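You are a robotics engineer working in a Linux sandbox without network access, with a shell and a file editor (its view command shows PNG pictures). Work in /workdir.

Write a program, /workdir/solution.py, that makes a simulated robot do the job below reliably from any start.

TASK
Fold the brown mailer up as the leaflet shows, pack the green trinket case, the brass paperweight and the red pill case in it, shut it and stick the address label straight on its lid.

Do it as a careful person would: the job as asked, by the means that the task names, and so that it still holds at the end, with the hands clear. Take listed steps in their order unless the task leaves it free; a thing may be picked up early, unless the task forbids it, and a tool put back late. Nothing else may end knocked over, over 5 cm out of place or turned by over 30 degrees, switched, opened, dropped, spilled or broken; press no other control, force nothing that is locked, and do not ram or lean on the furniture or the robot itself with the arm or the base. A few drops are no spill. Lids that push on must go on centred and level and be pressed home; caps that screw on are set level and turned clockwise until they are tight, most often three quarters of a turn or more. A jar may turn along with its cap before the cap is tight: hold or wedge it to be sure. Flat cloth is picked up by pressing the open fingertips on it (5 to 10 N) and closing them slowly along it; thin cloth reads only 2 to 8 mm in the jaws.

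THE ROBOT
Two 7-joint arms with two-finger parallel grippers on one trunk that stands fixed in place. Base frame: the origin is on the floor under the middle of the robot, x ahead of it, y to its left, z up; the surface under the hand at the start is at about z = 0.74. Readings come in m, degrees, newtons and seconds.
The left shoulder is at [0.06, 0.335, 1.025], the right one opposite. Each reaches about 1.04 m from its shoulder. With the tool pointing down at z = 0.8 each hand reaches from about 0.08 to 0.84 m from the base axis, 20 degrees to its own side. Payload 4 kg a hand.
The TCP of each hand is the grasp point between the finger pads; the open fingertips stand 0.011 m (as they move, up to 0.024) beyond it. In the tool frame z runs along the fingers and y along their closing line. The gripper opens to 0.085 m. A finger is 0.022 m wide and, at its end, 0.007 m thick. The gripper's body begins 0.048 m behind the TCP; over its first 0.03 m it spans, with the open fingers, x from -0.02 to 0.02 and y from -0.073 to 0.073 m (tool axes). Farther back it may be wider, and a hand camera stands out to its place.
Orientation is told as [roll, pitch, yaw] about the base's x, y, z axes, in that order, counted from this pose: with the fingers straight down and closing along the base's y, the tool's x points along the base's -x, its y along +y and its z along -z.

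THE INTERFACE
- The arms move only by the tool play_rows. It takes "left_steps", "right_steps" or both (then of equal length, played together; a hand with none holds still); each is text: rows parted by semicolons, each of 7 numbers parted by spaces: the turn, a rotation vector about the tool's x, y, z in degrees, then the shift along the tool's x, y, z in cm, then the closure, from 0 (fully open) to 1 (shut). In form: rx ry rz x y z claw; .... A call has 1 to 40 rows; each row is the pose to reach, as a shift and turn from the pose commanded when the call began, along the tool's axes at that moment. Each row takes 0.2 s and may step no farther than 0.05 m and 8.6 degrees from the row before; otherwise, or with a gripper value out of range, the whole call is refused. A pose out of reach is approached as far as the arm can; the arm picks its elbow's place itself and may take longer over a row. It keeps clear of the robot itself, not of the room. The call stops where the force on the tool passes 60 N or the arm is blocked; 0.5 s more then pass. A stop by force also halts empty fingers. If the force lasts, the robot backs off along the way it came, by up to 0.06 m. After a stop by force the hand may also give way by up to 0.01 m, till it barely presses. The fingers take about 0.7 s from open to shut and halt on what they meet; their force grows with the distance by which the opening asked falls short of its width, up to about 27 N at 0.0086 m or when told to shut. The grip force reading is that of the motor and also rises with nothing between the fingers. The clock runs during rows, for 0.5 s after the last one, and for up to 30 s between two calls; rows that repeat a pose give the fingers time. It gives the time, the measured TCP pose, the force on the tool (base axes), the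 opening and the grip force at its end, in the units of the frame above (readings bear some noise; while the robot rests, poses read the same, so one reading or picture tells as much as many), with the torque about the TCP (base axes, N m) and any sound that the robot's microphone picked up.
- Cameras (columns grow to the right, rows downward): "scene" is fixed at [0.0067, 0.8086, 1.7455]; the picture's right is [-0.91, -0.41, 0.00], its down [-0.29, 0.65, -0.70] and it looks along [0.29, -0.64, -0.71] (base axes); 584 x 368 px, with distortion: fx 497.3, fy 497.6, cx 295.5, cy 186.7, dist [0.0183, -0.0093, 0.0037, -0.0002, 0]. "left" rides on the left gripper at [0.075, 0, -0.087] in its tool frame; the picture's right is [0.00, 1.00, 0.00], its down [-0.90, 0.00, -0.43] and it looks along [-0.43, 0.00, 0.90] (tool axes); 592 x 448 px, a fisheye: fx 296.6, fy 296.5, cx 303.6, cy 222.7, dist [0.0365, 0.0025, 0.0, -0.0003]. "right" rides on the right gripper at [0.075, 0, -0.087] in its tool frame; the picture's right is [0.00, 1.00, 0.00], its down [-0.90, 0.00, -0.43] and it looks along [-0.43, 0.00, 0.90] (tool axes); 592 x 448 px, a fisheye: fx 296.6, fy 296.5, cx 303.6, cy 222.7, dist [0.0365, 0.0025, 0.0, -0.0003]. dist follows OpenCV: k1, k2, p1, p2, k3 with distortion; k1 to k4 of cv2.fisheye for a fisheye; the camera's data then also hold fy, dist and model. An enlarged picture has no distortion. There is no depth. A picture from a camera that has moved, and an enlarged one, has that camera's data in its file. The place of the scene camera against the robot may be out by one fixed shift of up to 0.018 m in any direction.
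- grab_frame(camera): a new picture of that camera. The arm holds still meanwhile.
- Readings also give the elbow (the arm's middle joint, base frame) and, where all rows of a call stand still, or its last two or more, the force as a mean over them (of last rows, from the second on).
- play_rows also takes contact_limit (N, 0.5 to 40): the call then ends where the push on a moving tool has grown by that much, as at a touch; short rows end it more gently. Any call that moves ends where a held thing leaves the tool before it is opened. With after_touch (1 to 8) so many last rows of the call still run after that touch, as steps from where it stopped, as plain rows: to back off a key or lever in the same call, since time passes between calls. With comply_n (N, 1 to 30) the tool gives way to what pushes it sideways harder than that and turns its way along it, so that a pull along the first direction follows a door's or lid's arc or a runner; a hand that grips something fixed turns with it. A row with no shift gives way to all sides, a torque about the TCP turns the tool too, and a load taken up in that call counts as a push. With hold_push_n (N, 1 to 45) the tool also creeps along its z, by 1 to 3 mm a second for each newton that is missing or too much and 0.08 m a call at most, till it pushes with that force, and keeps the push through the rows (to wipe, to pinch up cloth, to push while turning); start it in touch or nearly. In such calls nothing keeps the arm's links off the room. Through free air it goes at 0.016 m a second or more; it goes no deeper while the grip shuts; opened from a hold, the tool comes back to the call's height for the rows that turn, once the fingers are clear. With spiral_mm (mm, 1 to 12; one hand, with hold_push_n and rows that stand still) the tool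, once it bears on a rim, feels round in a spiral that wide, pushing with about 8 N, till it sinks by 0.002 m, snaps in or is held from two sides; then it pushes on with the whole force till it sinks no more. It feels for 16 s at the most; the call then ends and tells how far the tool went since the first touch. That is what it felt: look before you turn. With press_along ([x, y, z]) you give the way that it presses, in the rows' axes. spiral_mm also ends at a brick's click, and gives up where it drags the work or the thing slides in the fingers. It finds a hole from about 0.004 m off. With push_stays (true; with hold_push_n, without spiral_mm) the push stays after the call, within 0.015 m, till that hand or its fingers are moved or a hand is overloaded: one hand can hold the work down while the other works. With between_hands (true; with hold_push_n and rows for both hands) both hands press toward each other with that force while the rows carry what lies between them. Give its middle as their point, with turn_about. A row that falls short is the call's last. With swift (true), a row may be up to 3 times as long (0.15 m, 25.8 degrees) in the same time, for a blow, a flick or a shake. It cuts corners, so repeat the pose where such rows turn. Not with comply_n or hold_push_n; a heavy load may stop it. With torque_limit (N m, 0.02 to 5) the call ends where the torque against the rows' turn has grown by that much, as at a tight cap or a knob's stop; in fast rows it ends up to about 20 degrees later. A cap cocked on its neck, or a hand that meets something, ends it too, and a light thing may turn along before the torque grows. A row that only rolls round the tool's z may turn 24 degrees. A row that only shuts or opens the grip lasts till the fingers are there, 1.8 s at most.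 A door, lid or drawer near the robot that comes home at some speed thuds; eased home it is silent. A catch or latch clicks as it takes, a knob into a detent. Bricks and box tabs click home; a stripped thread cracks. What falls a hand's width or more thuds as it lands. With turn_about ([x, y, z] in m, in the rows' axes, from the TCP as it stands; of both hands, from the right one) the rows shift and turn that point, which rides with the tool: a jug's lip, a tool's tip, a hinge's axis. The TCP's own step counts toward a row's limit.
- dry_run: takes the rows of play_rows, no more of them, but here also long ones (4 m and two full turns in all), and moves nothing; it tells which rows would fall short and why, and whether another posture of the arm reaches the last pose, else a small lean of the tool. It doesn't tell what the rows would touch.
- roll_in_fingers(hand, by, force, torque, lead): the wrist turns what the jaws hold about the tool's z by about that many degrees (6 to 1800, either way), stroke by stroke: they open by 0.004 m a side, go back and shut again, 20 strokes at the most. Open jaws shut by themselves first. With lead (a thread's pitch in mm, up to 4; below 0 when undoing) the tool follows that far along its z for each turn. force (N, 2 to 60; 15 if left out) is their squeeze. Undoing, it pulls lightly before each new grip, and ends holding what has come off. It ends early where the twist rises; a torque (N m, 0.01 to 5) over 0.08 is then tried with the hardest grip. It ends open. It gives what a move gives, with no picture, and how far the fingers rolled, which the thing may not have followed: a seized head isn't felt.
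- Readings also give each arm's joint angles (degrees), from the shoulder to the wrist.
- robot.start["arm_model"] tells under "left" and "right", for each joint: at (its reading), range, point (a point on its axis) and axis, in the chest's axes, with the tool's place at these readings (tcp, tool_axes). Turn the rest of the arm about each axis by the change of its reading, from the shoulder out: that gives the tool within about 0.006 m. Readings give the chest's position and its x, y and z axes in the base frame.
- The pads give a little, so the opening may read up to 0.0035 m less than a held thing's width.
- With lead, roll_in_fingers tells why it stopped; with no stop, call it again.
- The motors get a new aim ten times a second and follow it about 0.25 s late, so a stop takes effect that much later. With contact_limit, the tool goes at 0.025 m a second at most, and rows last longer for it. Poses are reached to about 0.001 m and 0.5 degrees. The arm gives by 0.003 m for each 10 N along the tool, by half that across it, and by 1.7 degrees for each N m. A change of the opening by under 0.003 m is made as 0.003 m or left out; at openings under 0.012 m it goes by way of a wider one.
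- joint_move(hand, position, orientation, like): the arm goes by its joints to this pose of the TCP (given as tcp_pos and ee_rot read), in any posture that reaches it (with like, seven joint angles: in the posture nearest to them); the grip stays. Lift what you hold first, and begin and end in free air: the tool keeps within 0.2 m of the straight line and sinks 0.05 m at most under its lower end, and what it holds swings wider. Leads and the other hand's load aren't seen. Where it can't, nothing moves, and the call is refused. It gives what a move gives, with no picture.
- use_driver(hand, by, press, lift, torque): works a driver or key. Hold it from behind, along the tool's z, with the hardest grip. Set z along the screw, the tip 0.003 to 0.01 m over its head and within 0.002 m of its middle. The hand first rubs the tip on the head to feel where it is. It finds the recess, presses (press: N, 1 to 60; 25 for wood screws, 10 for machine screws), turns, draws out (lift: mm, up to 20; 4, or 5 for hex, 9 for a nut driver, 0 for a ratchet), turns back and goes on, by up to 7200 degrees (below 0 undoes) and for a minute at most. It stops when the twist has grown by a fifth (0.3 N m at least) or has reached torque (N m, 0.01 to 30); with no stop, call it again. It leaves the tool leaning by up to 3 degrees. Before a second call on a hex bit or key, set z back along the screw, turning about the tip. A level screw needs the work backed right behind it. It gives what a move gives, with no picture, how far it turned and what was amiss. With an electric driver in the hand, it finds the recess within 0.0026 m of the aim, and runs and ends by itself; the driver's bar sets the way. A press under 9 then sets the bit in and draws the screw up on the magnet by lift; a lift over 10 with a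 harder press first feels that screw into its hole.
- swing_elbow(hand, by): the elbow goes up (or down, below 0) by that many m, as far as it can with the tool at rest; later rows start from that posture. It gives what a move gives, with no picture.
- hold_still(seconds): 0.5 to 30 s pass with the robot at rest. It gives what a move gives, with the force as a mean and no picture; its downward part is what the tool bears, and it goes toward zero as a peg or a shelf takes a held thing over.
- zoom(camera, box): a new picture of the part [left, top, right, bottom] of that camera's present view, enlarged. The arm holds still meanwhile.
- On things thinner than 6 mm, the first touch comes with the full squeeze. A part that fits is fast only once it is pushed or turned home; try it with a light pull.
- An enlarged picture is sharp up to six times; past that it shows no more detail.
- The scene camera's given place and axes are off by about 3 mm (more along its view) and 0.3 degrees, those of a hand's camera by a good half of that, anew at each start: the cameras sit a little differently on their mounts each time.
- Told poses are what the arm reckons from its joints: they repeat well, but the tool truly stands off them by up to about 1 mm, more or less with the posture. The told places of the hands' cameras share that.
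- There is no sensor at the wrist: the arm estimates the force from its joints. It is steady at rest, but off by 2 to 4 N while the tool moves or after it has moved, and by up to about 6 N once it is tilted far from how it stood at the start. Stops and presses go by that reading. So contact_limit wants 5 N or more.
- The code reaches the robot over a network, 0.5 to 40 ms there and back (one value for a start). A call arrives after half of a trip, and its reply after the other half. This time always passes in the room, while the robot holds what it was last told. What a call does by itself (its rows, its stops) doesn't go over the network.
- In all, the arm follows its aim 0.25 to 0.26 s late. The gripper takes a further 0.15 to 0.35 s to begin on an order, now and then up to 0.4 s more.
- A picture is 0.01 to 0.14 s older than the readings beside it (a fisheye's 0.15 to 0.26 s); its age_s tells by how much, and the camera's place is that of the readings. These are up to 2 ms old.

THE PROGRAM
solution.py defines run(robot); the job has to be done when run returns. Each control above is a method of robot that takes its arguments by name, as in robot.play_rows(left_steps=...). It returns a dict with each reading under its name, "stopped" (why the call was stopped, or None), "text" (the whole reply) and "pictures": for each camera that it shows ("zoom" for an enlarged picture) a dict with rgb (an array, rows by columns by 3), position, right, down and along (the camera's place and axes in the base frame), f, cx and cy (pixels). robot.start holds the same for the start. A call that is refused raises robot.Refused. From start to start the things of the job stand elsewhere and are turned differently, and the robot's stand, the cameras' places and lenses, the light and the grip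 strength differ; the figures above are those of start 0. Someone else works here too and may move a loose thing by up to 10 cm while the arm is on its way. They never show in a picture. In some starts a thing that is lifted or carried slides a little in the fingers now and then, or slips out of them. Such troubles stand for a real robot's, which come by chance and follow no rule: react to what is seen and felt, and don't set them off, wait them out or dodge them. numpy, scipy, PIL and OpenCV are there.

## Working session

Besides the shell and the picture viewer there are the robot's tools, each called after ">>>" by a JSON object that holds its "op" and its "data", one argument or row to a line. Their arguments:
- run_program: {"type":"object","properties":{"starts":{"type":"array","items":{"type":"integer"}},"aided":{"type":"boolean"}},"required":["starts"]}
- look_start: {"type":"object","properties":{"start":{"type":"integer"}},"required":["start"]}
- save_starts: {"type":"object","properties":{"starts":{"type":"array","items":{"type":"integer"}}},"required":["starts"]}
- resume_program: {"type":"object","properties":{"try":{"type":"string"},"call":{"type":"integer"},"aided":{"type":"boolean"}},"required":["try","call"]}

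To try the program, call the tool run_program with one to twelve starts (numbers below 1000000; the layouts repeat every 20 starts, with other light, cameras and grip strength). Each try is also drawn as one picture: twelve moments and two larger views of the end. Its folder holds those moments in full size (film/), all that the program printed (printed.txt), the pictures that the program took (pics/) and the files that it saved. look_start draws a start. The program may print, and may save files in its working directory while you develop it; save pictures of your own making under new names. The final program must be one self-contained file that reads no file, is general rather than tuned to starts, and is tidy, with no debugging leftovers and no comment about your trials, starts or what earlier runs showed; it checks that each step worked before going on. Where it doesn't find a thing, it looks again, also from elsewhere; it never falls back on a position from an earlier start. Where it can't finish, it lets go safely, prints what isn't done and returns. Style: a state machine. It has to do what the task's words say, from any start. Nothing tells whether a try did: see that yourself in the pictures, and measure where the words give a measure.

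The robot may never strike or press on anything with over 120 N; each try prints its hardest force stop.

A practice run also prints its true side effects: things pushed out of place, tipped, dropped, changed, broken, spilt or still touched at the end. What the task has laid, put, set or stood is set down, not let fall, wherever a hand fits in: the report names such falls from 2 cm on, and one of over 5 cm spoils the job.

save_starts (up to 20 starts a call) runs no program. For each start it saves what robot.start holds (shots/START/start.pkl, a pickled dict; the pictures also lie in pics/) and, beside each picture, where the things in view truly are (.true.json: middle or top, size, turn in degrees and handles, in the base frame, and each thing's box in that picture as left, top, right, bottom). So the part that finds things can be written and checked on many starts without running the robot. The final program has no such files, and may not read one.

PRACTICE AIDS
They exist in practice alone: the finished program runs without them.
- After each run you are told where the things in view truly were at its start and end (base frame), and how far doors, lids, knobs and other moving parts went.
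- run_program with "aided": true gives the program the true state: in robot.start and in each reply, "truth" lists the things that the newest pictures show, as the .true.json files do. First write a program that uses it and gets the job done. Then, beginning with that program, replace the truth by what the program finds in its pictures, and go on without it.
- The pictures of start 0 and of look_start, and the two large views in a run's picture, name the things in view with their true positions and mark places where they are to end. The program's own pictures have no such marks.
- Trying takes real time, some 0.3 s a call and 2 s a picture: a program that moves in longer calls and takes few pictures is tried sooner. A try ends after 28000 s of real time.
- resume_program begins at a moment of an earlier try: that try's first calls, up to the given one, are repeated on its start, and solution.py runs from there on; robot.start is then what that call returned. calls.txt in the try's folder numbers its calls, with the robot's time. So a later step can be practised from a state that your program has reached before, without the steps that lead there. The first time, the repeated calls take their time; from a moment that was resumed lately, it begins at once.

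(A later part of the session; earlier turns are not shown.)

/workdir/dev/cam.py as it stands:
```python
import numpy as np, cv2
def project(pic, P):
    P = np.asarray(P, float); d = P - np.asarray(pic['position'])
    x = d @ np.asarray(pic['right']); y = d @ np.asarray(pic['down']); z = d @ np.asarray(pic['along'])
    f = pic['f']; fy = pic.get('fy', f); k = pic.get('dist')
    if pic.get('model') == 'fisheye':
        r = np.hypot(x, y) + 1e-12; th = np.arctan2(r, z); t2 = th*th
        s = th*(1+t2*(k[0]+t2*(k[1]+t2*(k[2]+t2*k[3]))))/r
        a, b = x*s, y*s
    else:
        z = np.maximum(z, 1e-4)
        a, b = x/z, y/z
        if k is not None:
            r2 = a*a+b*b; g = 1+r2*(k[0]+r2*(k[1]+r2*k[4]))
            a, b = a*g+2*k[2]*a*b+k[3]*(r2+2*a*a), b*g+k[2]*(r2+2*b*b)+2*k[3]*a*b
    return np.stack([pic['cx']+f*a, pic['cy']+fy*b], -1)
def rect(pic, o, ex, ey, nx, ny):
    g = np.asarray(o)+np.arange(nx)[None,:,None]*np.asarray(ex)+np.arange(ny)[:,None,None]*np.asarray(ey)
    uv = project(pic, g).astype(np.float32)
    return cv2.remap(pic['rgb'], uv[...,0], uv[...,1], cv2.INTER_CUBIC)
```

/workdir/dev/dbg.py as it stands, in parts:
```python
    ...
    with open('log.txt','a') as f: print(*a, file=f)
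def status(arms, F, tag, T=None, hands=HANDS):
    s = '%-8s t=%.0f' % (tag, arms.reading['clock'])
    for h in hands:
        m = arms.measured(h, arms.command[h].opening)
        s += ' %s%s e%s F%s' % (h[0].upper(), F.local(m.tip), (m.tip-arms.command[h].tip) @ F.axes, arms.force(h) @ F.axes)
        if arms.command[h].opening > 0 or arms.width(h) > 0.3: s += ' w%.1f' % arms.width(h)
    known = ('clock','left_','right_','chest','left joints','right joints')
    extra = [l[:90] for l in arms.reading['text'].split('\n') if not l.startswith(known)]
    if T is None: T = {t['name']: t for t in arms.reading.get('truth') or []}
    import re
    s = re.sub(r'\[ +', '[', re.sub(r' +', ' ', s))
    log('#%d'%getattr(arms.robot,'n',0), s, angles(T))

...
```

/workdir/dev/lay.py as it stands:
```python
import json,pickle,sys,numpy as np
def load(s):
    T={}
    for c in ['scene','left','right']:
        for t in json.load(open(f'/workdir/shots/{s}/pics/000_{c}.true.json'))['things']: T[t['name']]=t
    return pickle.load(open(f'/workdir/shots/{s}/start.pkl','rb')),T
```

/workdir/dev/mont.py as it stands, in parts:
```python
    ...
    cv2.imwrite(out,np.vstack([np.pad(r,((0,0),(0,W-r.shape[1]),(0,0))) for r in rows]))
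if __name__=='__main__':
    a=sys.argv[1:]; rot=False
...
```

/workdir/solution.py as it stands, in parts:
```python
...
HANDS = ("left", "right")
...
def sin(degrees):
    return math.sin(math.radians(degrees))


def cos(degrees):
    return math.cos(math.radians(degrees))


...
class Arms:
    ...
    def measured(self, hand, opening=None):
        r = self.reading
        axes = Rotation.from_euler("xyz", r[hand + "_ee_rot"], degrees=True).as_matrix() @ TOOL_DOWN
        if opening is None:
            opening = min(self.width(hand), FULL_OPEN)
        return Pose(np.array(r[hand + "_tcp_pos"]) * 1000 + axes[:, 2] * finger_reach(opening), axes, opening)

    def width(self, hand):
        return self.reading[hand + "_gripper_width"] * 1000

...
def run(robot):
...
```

View /workdir/v.png

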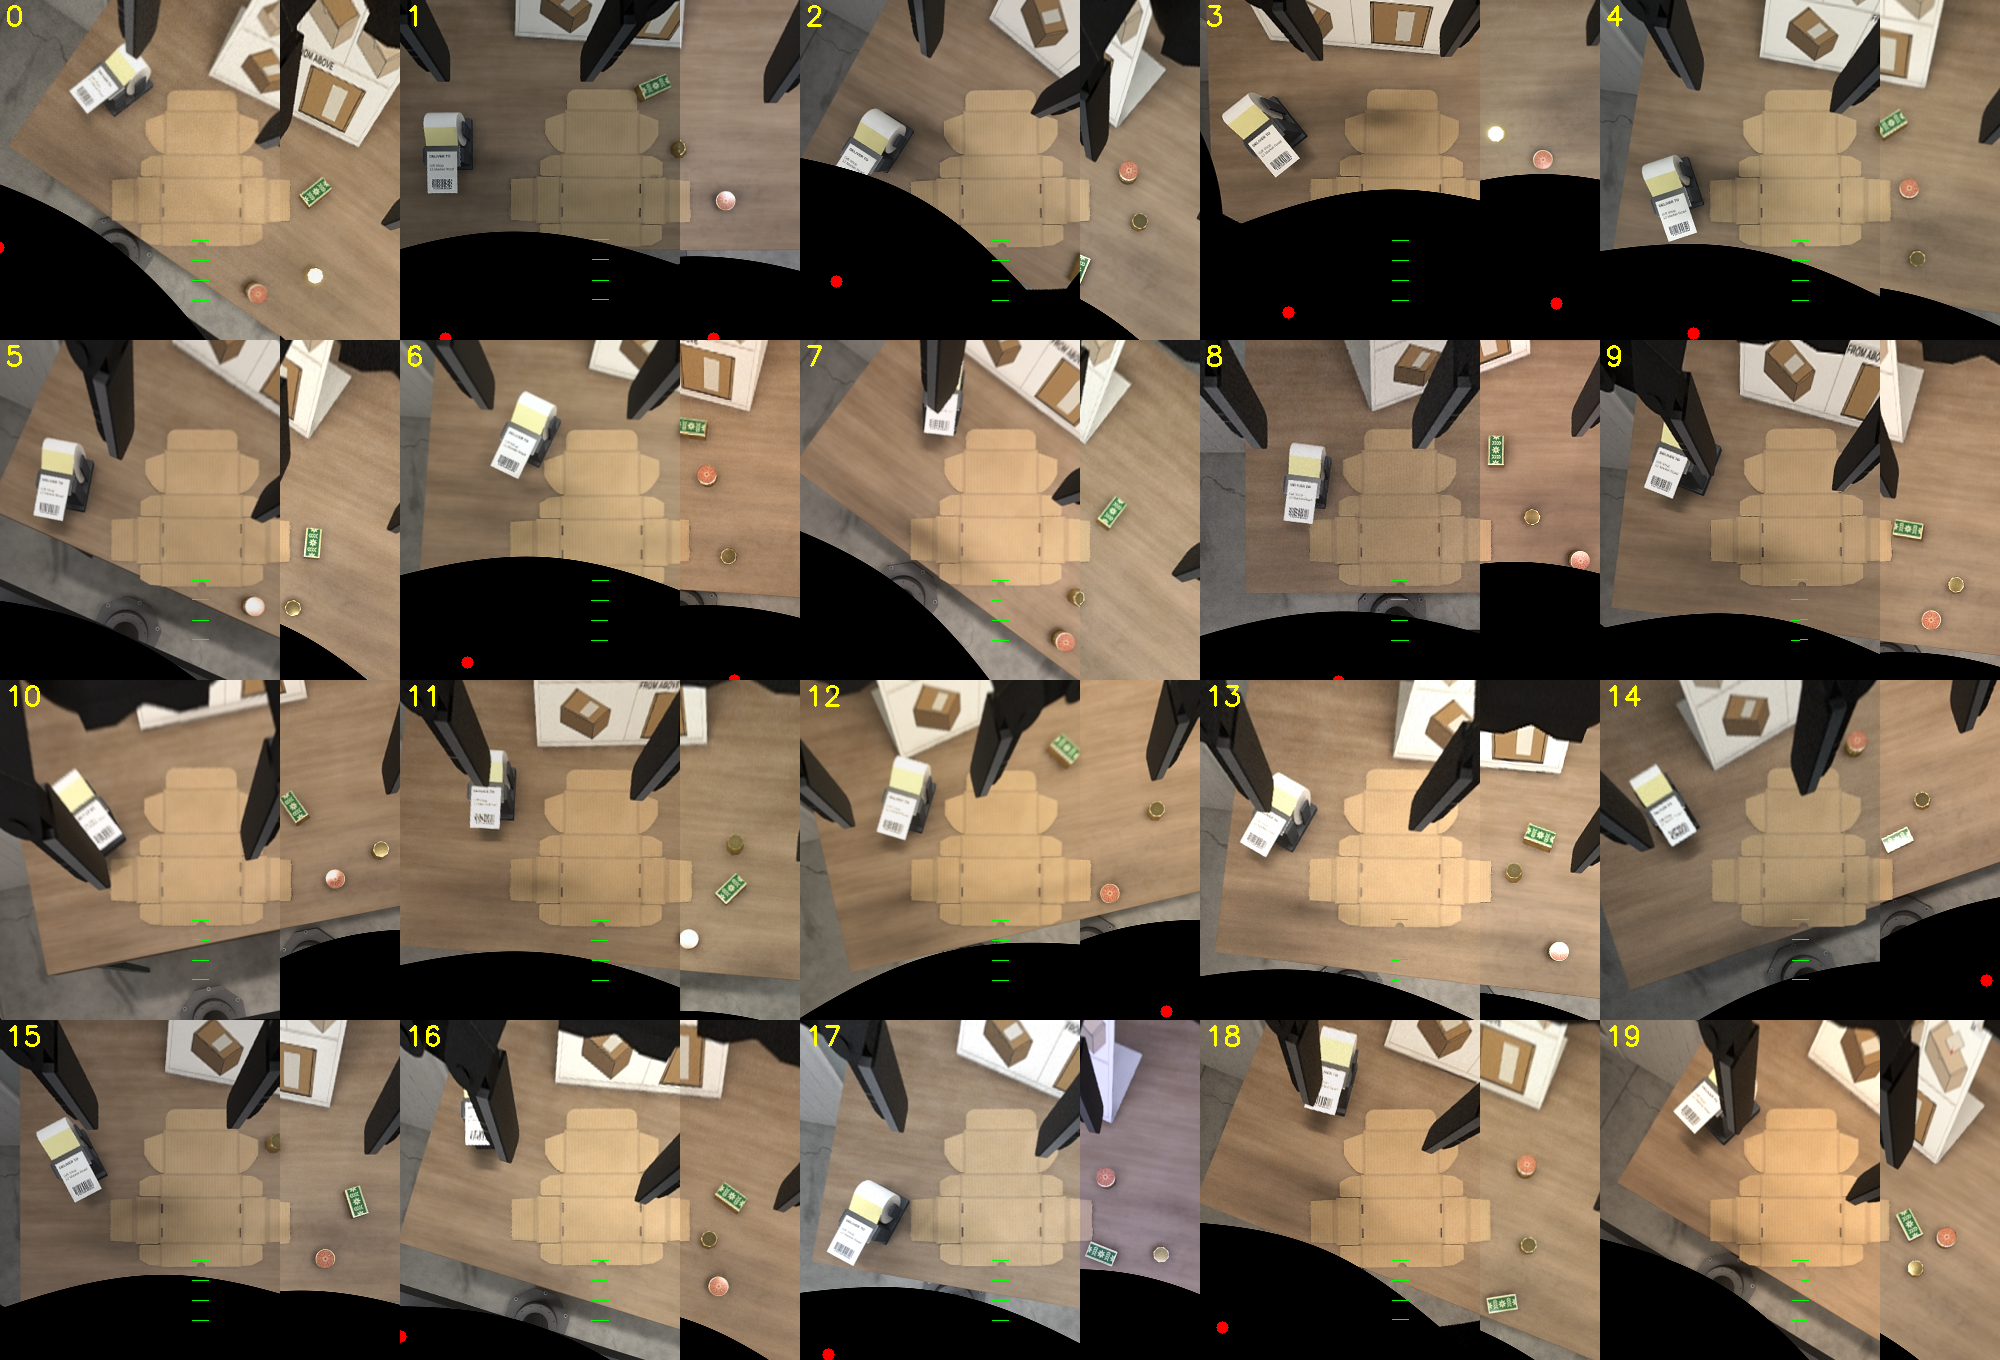

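```bash
cd /workdir
python3 - <<'EOF'
import sys; sys.path.insert(0,'/workdir/dev')
from cam import *; import pickle
ims=[]
for n in ['g1','g2','g3']:
    pic=pickle.load(open(f'/workdir/runs/003_start3/{n}.pkl','rb'))
    s=0.0005
    im=rect(pic,[0.45-0.13,0.12,0.976+0.30],[s,0,0],[0,0,-s],520,640)[:,:,::-1]
    im=(255*(im/255.)**0.55).astype(np.uint8).copy()
    for u in range(-120,121,20):
        x=int((u+130)*2); cv2.line(im,(x,0),(x,640),(0,200,0),1); cv2.putText(im,str(u),(x,12),0,0.4,(0,0,255),1)
    for d in range(0,301,20):
        y=int((300-d)*2); cv2.line(im,(0,y),(520,y),(0,200,0),1); cv2.putText(im,str(d),(0,y),0,0.4,(0,0,255),1)
    ims.append(im)
cv2.imwrite('/workdir/v.png',np.hstack(ims))
EOF
```

```text
(no output)
```

View /workdir/v.png

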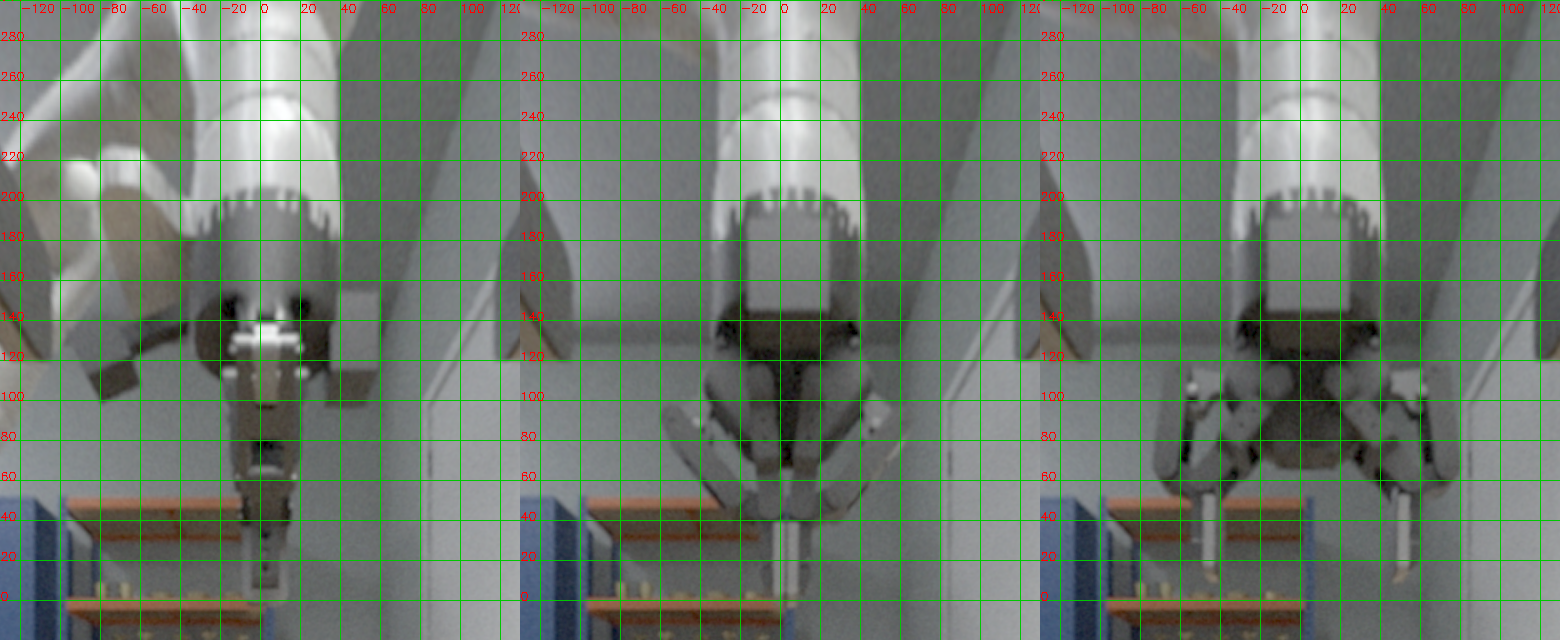

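```bash
cd /workdir
cat > dev/fake.py <<'EOF'
"""Offline kinematic stand-in: IK feasibility + hand/hand + hand/table clearance."""
import numpy as np, pickle, sys
from scipy.spatial.transform import Rotation as Rot
sys.path.insert(0, '/workdir/dev')
from lay import load
R0 = np.diag([-1.0, 1.0, -1.0])
def rod(a, t):
    K = np.array([[0,-a[2],a[1]],[a[2],0,-a[0]],[-a[1],a[0],0]])
    return np.eye(3)+np.sin(t)*K+(1-np.cos(t))*K@K
class Arm:
    def __init__(s, m):
        s.q0=np.radians(m['at']); s.lim=np.radians(m['range']); s.pt=np.array(m['point'])+[0,0,1.0247]
        s.ax=np.array(m['axis']); s.ax/=np.linalg.norm(s.ax,axis=1)[:,None]
        s.tcp=np.array(m['tcp'])+[0,0,1.0247]; s.R=Rot.from_matrix(np.array(m['tool_axes']).T).as_matrix(); s.q=s.q0.copy()
    def fk(s,q):
        R=np.eye(3); t=np.zeros(3); P=[];A=[]
        for i in range(7):
            P.append(R@s.pt[i]+t); A.append(R@s.ax[i])
            r=rod(s.ax[i],q[i]-s.q0[i]); t=t+R@(s.pt[i]-r@s.pt[i]); R=R@r
        p=R@s.tcp+t; P=np.array(P);A=np.array(A)
        return p,R@s.R,np.vstack([np.cross(A,p-P).T,A.T]),P
    def ik(s,p,R,q,it=25,null=True):
        q=q.copy()
        for k in range(it):
            pp,RR,J,P=s.fk(q); e=np.r_[p-pp,0.3*Rot.from_matrix(R@RR.T).as_rotvec()]; J=J*np.array([1,1,1,.3,.3,.3])[:,None]
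            lo=q-s.lim[:,0]; hi=s.lim[:,1]-q; m=np.radians(15)
            g=np.maximum(0,m-lo)-np.maximum(0,m-hi)
            if np.abs(e).max()<2e-4 and (k>=3 or not g.any()): break
            free=np.ones(7)
            for _ in range(3):
                Jf=J*free; Ji=Jf.T@np.linalg.inv(Jf@Jf.T+2e-5*np.eye(6)); dq=Ji@e
                if null and k<3: dq+=np.clip((np.diag(free)-Ji@Jf)@g*0.5,-0.03,0.03)
                bad=((q+dq<s.lim[:,0])|(q+dq>s.lim[:,1]))&(free>0)&(np.minimum(lo,hi)<1e-6)
                if not bad.any(): break
                free[bad]=0
            dq*=min(1,0.3/max(1e-9,np.abs(dq).max())); q=np.clip(q+dq,s.lim[:,0],s.lim[:,1])
        pp,RR,_,_=s.fk(q)
        return q,np.linalg.norm(p-pp)*1000,np.degrees(Rot.from_matrix(R@RR.T).magnitude())
    def margin(s,q=None):
        q=s.q if q is None else q
        m=np.degrees(np.minimum(q-s.lim[:,0],s.lim[:,1]-q)); return m.min(),int(m.argmin())+1
def reach(w): return np.sqrt(57.5**2-(w/2-5.5)**2)-33.2
def boxes(w):
    """(lo,hi) boxes in the tool frame about the TCP, mm"""
    t=reach(w); h=w/2; B=[]
    for sg in (1,-1):
        def add(x,y0,y1,z0,z1): B.append(([-x,min(sg*y0,sg*y1),z0],[x,max(sg*y0,sg*y1),z1]))
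        add(11,h,h+7,t-8,t); add(11,h,h+12,t-38,t-8); add(14,h,h+29,t-52,t-39)
        yo=63+10*w/85; y0=h+31
        for k in range(4):
            z1=t-52+(-70-(t-52))*k/4; z0=t-52+(-70-(t-52))*(k+1)/4
            add(17,max(0,h*(1-k/3)),y0+(yo-y0)*(k+1)/4,z0,z1)
    B+=[([-20,-35,-80],[20,35,-44]),([-20,-42-31*w/85,-95],[20,42+31*w/85,-70]),([-37,-26,-300],[37,26,-78]),([-26,-40,-300],[26,40,-78]),
        ([60,-18,-116],[98,18,-76]),([37,-12,-118],[62,12,-100]),([-58,-16,-124],[-35,16,-81]),([37,-46,-183],[82,46,-136])]
    return np.array(B,float)
def cloud(w,step=8):
    out=[]
    for lo,hi in boxes(w):
        g=[np.linspace(lo[i],hi[i],max(2,int((hi[i]-lo[i])/step)+1)) for i in range(3)]
        G=np.stack(np.meshgrid(*g,indexing='ij'),-1).reshape(-1,3)
        out.append(G[(np.isclose(G,lo)|np.isclose(G,hi)).sum(1)>=2])
    return np.vstack(out)
_C={}
def hand_points(p,R,w):
    k=round(w/2)*2
    if k not in _C: _C[k]=cloud(min(k,85))
    return p+_C[k]@R.T
def dist(points,p,R,w,detail=False):
    B=boxes(w); L=(points-p)@R
    d=np.maximum(B[None,:,0]-L[:,None],L[:,None]-B[None,:,1])
    D=np.linalg.norm(np.maximum(d,0),axis=2)+np.minimum(d.max(2),0)
    if detail:
        i,j=np.unravel_index(D.argmin(),D.shape); return D[i,j],i,L[i]
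    return D.min()
class Fake:
    class Refused(Exception): pass
    def __init__(s,n):
        s.start,s.T=load(n); s.n=n; s.start['truth']=list(s.T.values()); s.clock=0; s.notes=[]; s.tag=''; s.calls=0
        s.arm={h:Arm(s.start['arm_model'][h]) for h in ('left','right')}
        s.cmd={h:(np.array(s.start[h+'_tcp_pos']),Rot.from_euler('xyz',s.start[h+'_ee_rot'],degrees=True).as_matrix()@R0,85.) for h in s.arm}
        s.stats={}; s.trace=[]
    def reply(s):
        r={'stopped':None,'text':'','clock':s.clock,'pictures':s.start['pictures'],'truth':s.start['truth']}
        for h,(p,R,w) in s.cmd.items():
            r[h+'_tcp_pos']=p.tolist(); r[h+'_ee_rot']=Rot.from_matrix(R@R0).as_euler('xyz',degrees=True).tolist()
            r[h+'_force']=[0,0,0]; r[h+'_moment']=[0,0,0]; r[h+'_gripper_width']=w/1000; r[h+'_gripper_force']=0; r[h+'_joint angles']=np.degrees(s.arm[h].q).tolist()
        return r
    def check(s,errs):
        st=s.stats.setdefault(s.tag,{'err':(0,''),'margin':(999,''),'hh':999,'table':(999,'')})
        for h,e in errs.items():
            st['err']=max(st['err'],(e,h[0])); m,j=s.arm[h].margin(); st['margin']=min(st['margin'],(m,h[0]+str(j)))
        (pl,Rl,wl),(pr,Rr,wr)=s.cmd['left'],s.cmd['right']
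        Lp,Rp=hand_points(pl*1000,Rl,wl),hand_points(pr*1000,Rr,wr)
        if np.linalg.norm(pl-pr)<0.45: st['hh']=min(st['hh'],dist(Lp,pr*1000,Rr,wr))
        for P,(p,R,w),h in ((Lp,s.cmd['left'],'l'),(Rp,s.cmd['right'],'r')):
            far=((P-p*1000)@R[:,2])<reach(w)-9
            st['table']=min(st['table'],(P[far,2].min()-740,h))
        s.trace.append((s.tag,dict(s.cmd),{h:np.degrees(a.q) for h,a in s.arm.items()}))
    def play_rows(s,left_steps=None,right_steps=None,**k):
        s.calls+=1
        rows={h:np.array([[float(v) for v in r.split()] for r in t.split(';')]) for h,t in (('left',left_steps),('right',right_steps)) if t}
        base=dict(s.cmd); n=len(next(iter(rows.values()))); assert n<=40
        for i in range(n):
            errs={}
            for h,r in rows.items():
                p0,Rb,_=base[h]; p=p0+Rb@r[i,3:6]/100; R=Rb@Rot.from_rotvec(r[i,:3],degrees=True).as_matrix()
                lim=3 if k.get('swift') else 1
                assert np.linalg.norm(p-s.cmd[h][0])<=0.05*lim and np.degrees(Rot.from_matrix(R@s.cmd[h][1].T).magnitude())<=8.6*lim,(s.tag,'step')
                s.cmd[h]=(p,R,85*(1-r[i,6])); a=s.arm[h]; a.q,ep,er=a.ik(p,R,a.q); errs[h]=max(ep,er)
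            s.check(errs)
        s.clock+=0.2*n+0.5
        return s.reply()
    def joint_move(s,hand,position,orientation,like=None):
        s.calls+=1
        a=s.arm[hand]; p=np.array(position); R=Rot.from_euler('xyz',orientation,degrees=True).as_matrix()@R0
        seeds=[np.radians(like)] if like is not None else [np.r_[a.q[:6],a.q[6]+d] for d in (0,-2,2,-4,4)]
        best=min((a.ik(p,R,np.clip(q,a.lim[:,0],a.lim[:,1]),80) for q in seeds),key=lambda r:(max(r[1:])>0.5,np.abs(r[0]-a.q).sum()))
        a.q=best[0]; s.cmd[hand]=(p,R,s.cmd[hand][2]); s.check({hand:max(best[1:])}); s.clock+=3
        return s.reply()
    def hold_still(s,seconds): s.clock+=seconds; return s.reply()
    def grab_frame(s,camera): return s.reply()
    def report(s,all=False):
        out=[]
        for t,v in s.stats.items():
            bad=[]
            if v['err'][0]>0.8: bad.append('ERR %s%.0f'%(v['err'][1],v['err'][0]))
            if v['margin'][0]<4 or all: bad.append('j:%s=%.0f'%(v['margin'][1],v['margin'][0]))
            if v['hh']<8 or all: bad.append('hh=%.0f'%v['hh'])
            if v['table'][0]<2 or all: bad.append('tab:%s=%.0f'%(v['table'][1],v['table'][0]))
            if bad: out.append('%s[%s]'%(t,' '.join(bad)))
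        return 't=%.0f '%s.clock+' '.join(out)
if __name__=='__main__':
    import importlib.util, os
    spec=importlib.util.spec_from_file_location('sol','/workdir/solution.py'); m=importlib.util.module_from_spec(spec); spec.loader.exec_module(m)
    os.makedirs('/tmp/fk',exist_ok=True); os.chdir('/tmp/fk')
    al='-a' in sys.argv
    for n in [int(a) for a in sys.argv[1:] if a!='-a'] or range(20):
        f=Fake(n); m.FAKE=f; m.run(f); print(n,f.report(al))
EOF
python3 - <<'EOF'
s=open('/workdir/dev/dbg.py').read()
s=s.replace("def status(arms, F, tag, T=None, hands=HANDS):\n","FAKE = None\ndef status(arms, F, tag, T=None, hands=HANDS):\n    if FAKE: FAKE.tag = tag+'+'; return\n")
open('/workdir/dev/dbg.py','w').write(s)
EOF
python3 dev/fake.py -a 15 1
```

```text
15 t=32 [ERR l201 j:l7=0 hh=64 tab:l=4]
1 t=30 [j:l7=1 hh=94 tab:l=4]
```

```bash
cd /workdir; ls; cat dev/motion.py
```

```text
dev
m_scene.png
pics
runs
shots
solution.py
start0
v.png
v1.png
import math
import cv2
import numpy as np
from scipy.spatial.transform import Rotation

HANDS = ("left", "right")
FULL_OPEN = 85.0
TOOL_DOWN = np.diag([-1.0, 1.0, -1.0])
X, Y, Z = np.eye(3)


def vec(*values):
    return np.array(values, float)


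def unit(v):
    v = np.asarray(v, float)
    return v / np.linalg.norm(v)


def turn(axis, degrees):
    return Rotation.from_rotvec(unit(axis) * math.radians(degrees)).as_matrix()


def rotvec(matrix):
    return Rotation.from_matrix(matrix).as_rotvec(degrees=True)


def sin(degrees):
    return math.sin(math.radians(degrees))


def cos(degrees):
    return math.cos(math.radians(degrees))


def wrap(degrees, period=360.0):
    return (degrees + period / 2) % period - period / 2


def aim(fingers, camera_side):
    z = unit(fingers)
    x = unit(np.asarray(camera_side, float) - np.dot(camera_side, z) * z)
    return np.column_stack([x, np.cross(z, x), z])


def finger_reach(opening):
    return math.sqrt(57.5 ** 2 - (opening / 2 - 5.5) ** 2) - 33.2


class Pose:
    """A hand: the point between its fingertips (mm), its axes and its opening (mm)."""

    def __init__(self, tip, axes, opening=0.0):
        self.tip, self.axes, self.opening = np.array(tip, float), np.array(axes, float), float(opening)

    @property
    def tcp(self):
        return self.tip - self.axes[:, 2] * finger_reach(max(self.opening, 0.0))

    def moved(self, shift):
        return Pose(self.tip + shift, self.axes, self.opening)

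    def opened(self, opening):
        return Pose(self.tip, self.axes, opening)

    def back(self, distance):
        return self.moved(-distance * self.axes[:, 2])

    def turned(self, point, axis, degrees):
        r = turn(axis, degrees)
        return Pose(point + r @ (self.tip - point), r @ self.axes, self.opening)

    def toward(self, other, share):
        r = Rotation.from_rotvec(rotvec(other.axes @ self.axes.T) * share, degrees=True).as_matrix()
        return Pose(self.tip + share * (other.tip - self.tip), r @ self.axes,
                    self.opening + share * (other.opening - self.opening))


class Frame:
    def __init__(self, origin, yaw):
        self.origin, self.yaw, self.axes = np.array(origin, float), float(yaw), turn(Z, yaw)

    def point(self, *p):
        return self.origin + self.axes @ np.ravel(p)

    def local(self, point):
        return (np.asarray(point) - self.origin) @ self.axes

    def pose(self, pose):
        return Pose(self.point(pose.tip), self.axes @ pose.axes, pose.opening)

    def local_pose(self, pose):
        return Pose(self.local(pose.tip), self.axes.T @ pose.axes, pose.opening)


class Arms:
    def __init__(self, robot):
        self.robot = robot
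        self.reading = robot.start
        self.command = {hand: self.measured(hand) for hand in HANDS}

    def measured(self, hand, opening=None):
        r = self.reading
        axes = Rotation.from_euler("xyz", r[hand + "_ee_rot"], degrees=True).as_matrix() @ TOOL_DOWN
        if opening is None:
            opening = min(self.width(hand), FULL_OPEN)
        return Pose(np.array(r[hand + "_tcp_pos"]) * 1000 + axes[:, 2] * finger_reach(opening), axes, opening)

    def width(self, hand):
        return self.reading[hand + "_gripper_width"] * 1000

    def force(self, hand):
        return np.array(self.reading[hand + "_force"], float)

    def resync(self, hand):
        self.command[hand] = self.measured(hand, self.command[hand].opening)

    def jump(self, hand, pose, like=None):
        pose = pose.opened(self.command[hand].opening)
        angles = Rotation.from_matrix(pose.axes @ TOOL_DOWN).as_euler("xyz", degrees=True)
        extra = {} if like is None else {"like": [float(a) for a in like]}
        self.reading = self.robot.joint_move(hand=hand, position=(pose.tcp / 1000).tolist(),
                                             orientation=angles.tolist(), **extra)
        self.command[hand] = pose

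    @staticmethod
    def text(start, rows):
        out = []
        for row in rows:
            shift = (row.tcp - start.tcp) @ start.axes / 10
            claw = min(1.0, max(0.0, 1 - row.opening / FULL_OPEN))
            out.append(" ".join("%.4f" % v for v in (*rotvec(start.axes.T @ row.axes), *shift, claw)))
        return "; ".join(out)

    def rows(self, paths, speed, spin):
        count = max(len(p) for p in paths.values())
        paths = {h: [self.command[h]] + list(p) + [p[-1]] * (count - len(p)) for h, p in paths.items()}
        rows = {h: [] for h in paths}
        for i in range(count):
            steps = 1
            for p in paths.values():
                a, b = p[i], p[i + 1]
                steps = max(steps, np.linalg.norm(b.tip - a.tip) / (0.2 * speed),
                            np.linalg.norm(b.tcp - a.tcp) / 42,
                            np.linalg.norm(rotvec(b.axes @ a.axes.T)) / (0.2 * spin),
                            abs(b.opening - a.opening) / 25)
            steps = math.ceil(steps - 1e-6)
            for h, p in paths.items():
                rows[h] += [p[i].toward(p[i + 1], (k + 1) / steps) for k in range(steps)]
        return rows

    def go(self, paths, speed=150.0, spin=40.0, **options):
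        paths = {h: p if isinstance(p, list) else [p] for h, p in paths.items()}
        rows = self.rows(paths, speed, spin)
        total = len(next(iter(rows.values())))
        for first in range(0, total, 40):
            steps = {h + "_steps": self.text(self.command[h], r[first:first + 40]) for h, r in rows.items()}
            self.reading = self.robot.play_rows(**steps, **options)
            for h, r in rows.items():
                self.command[h] = r[first:first + 40][-1]
            if self.reading["stopped"]:
                for h in rows:
                    self.resync(h)
                return self.reading["stopped"]
        return None
```

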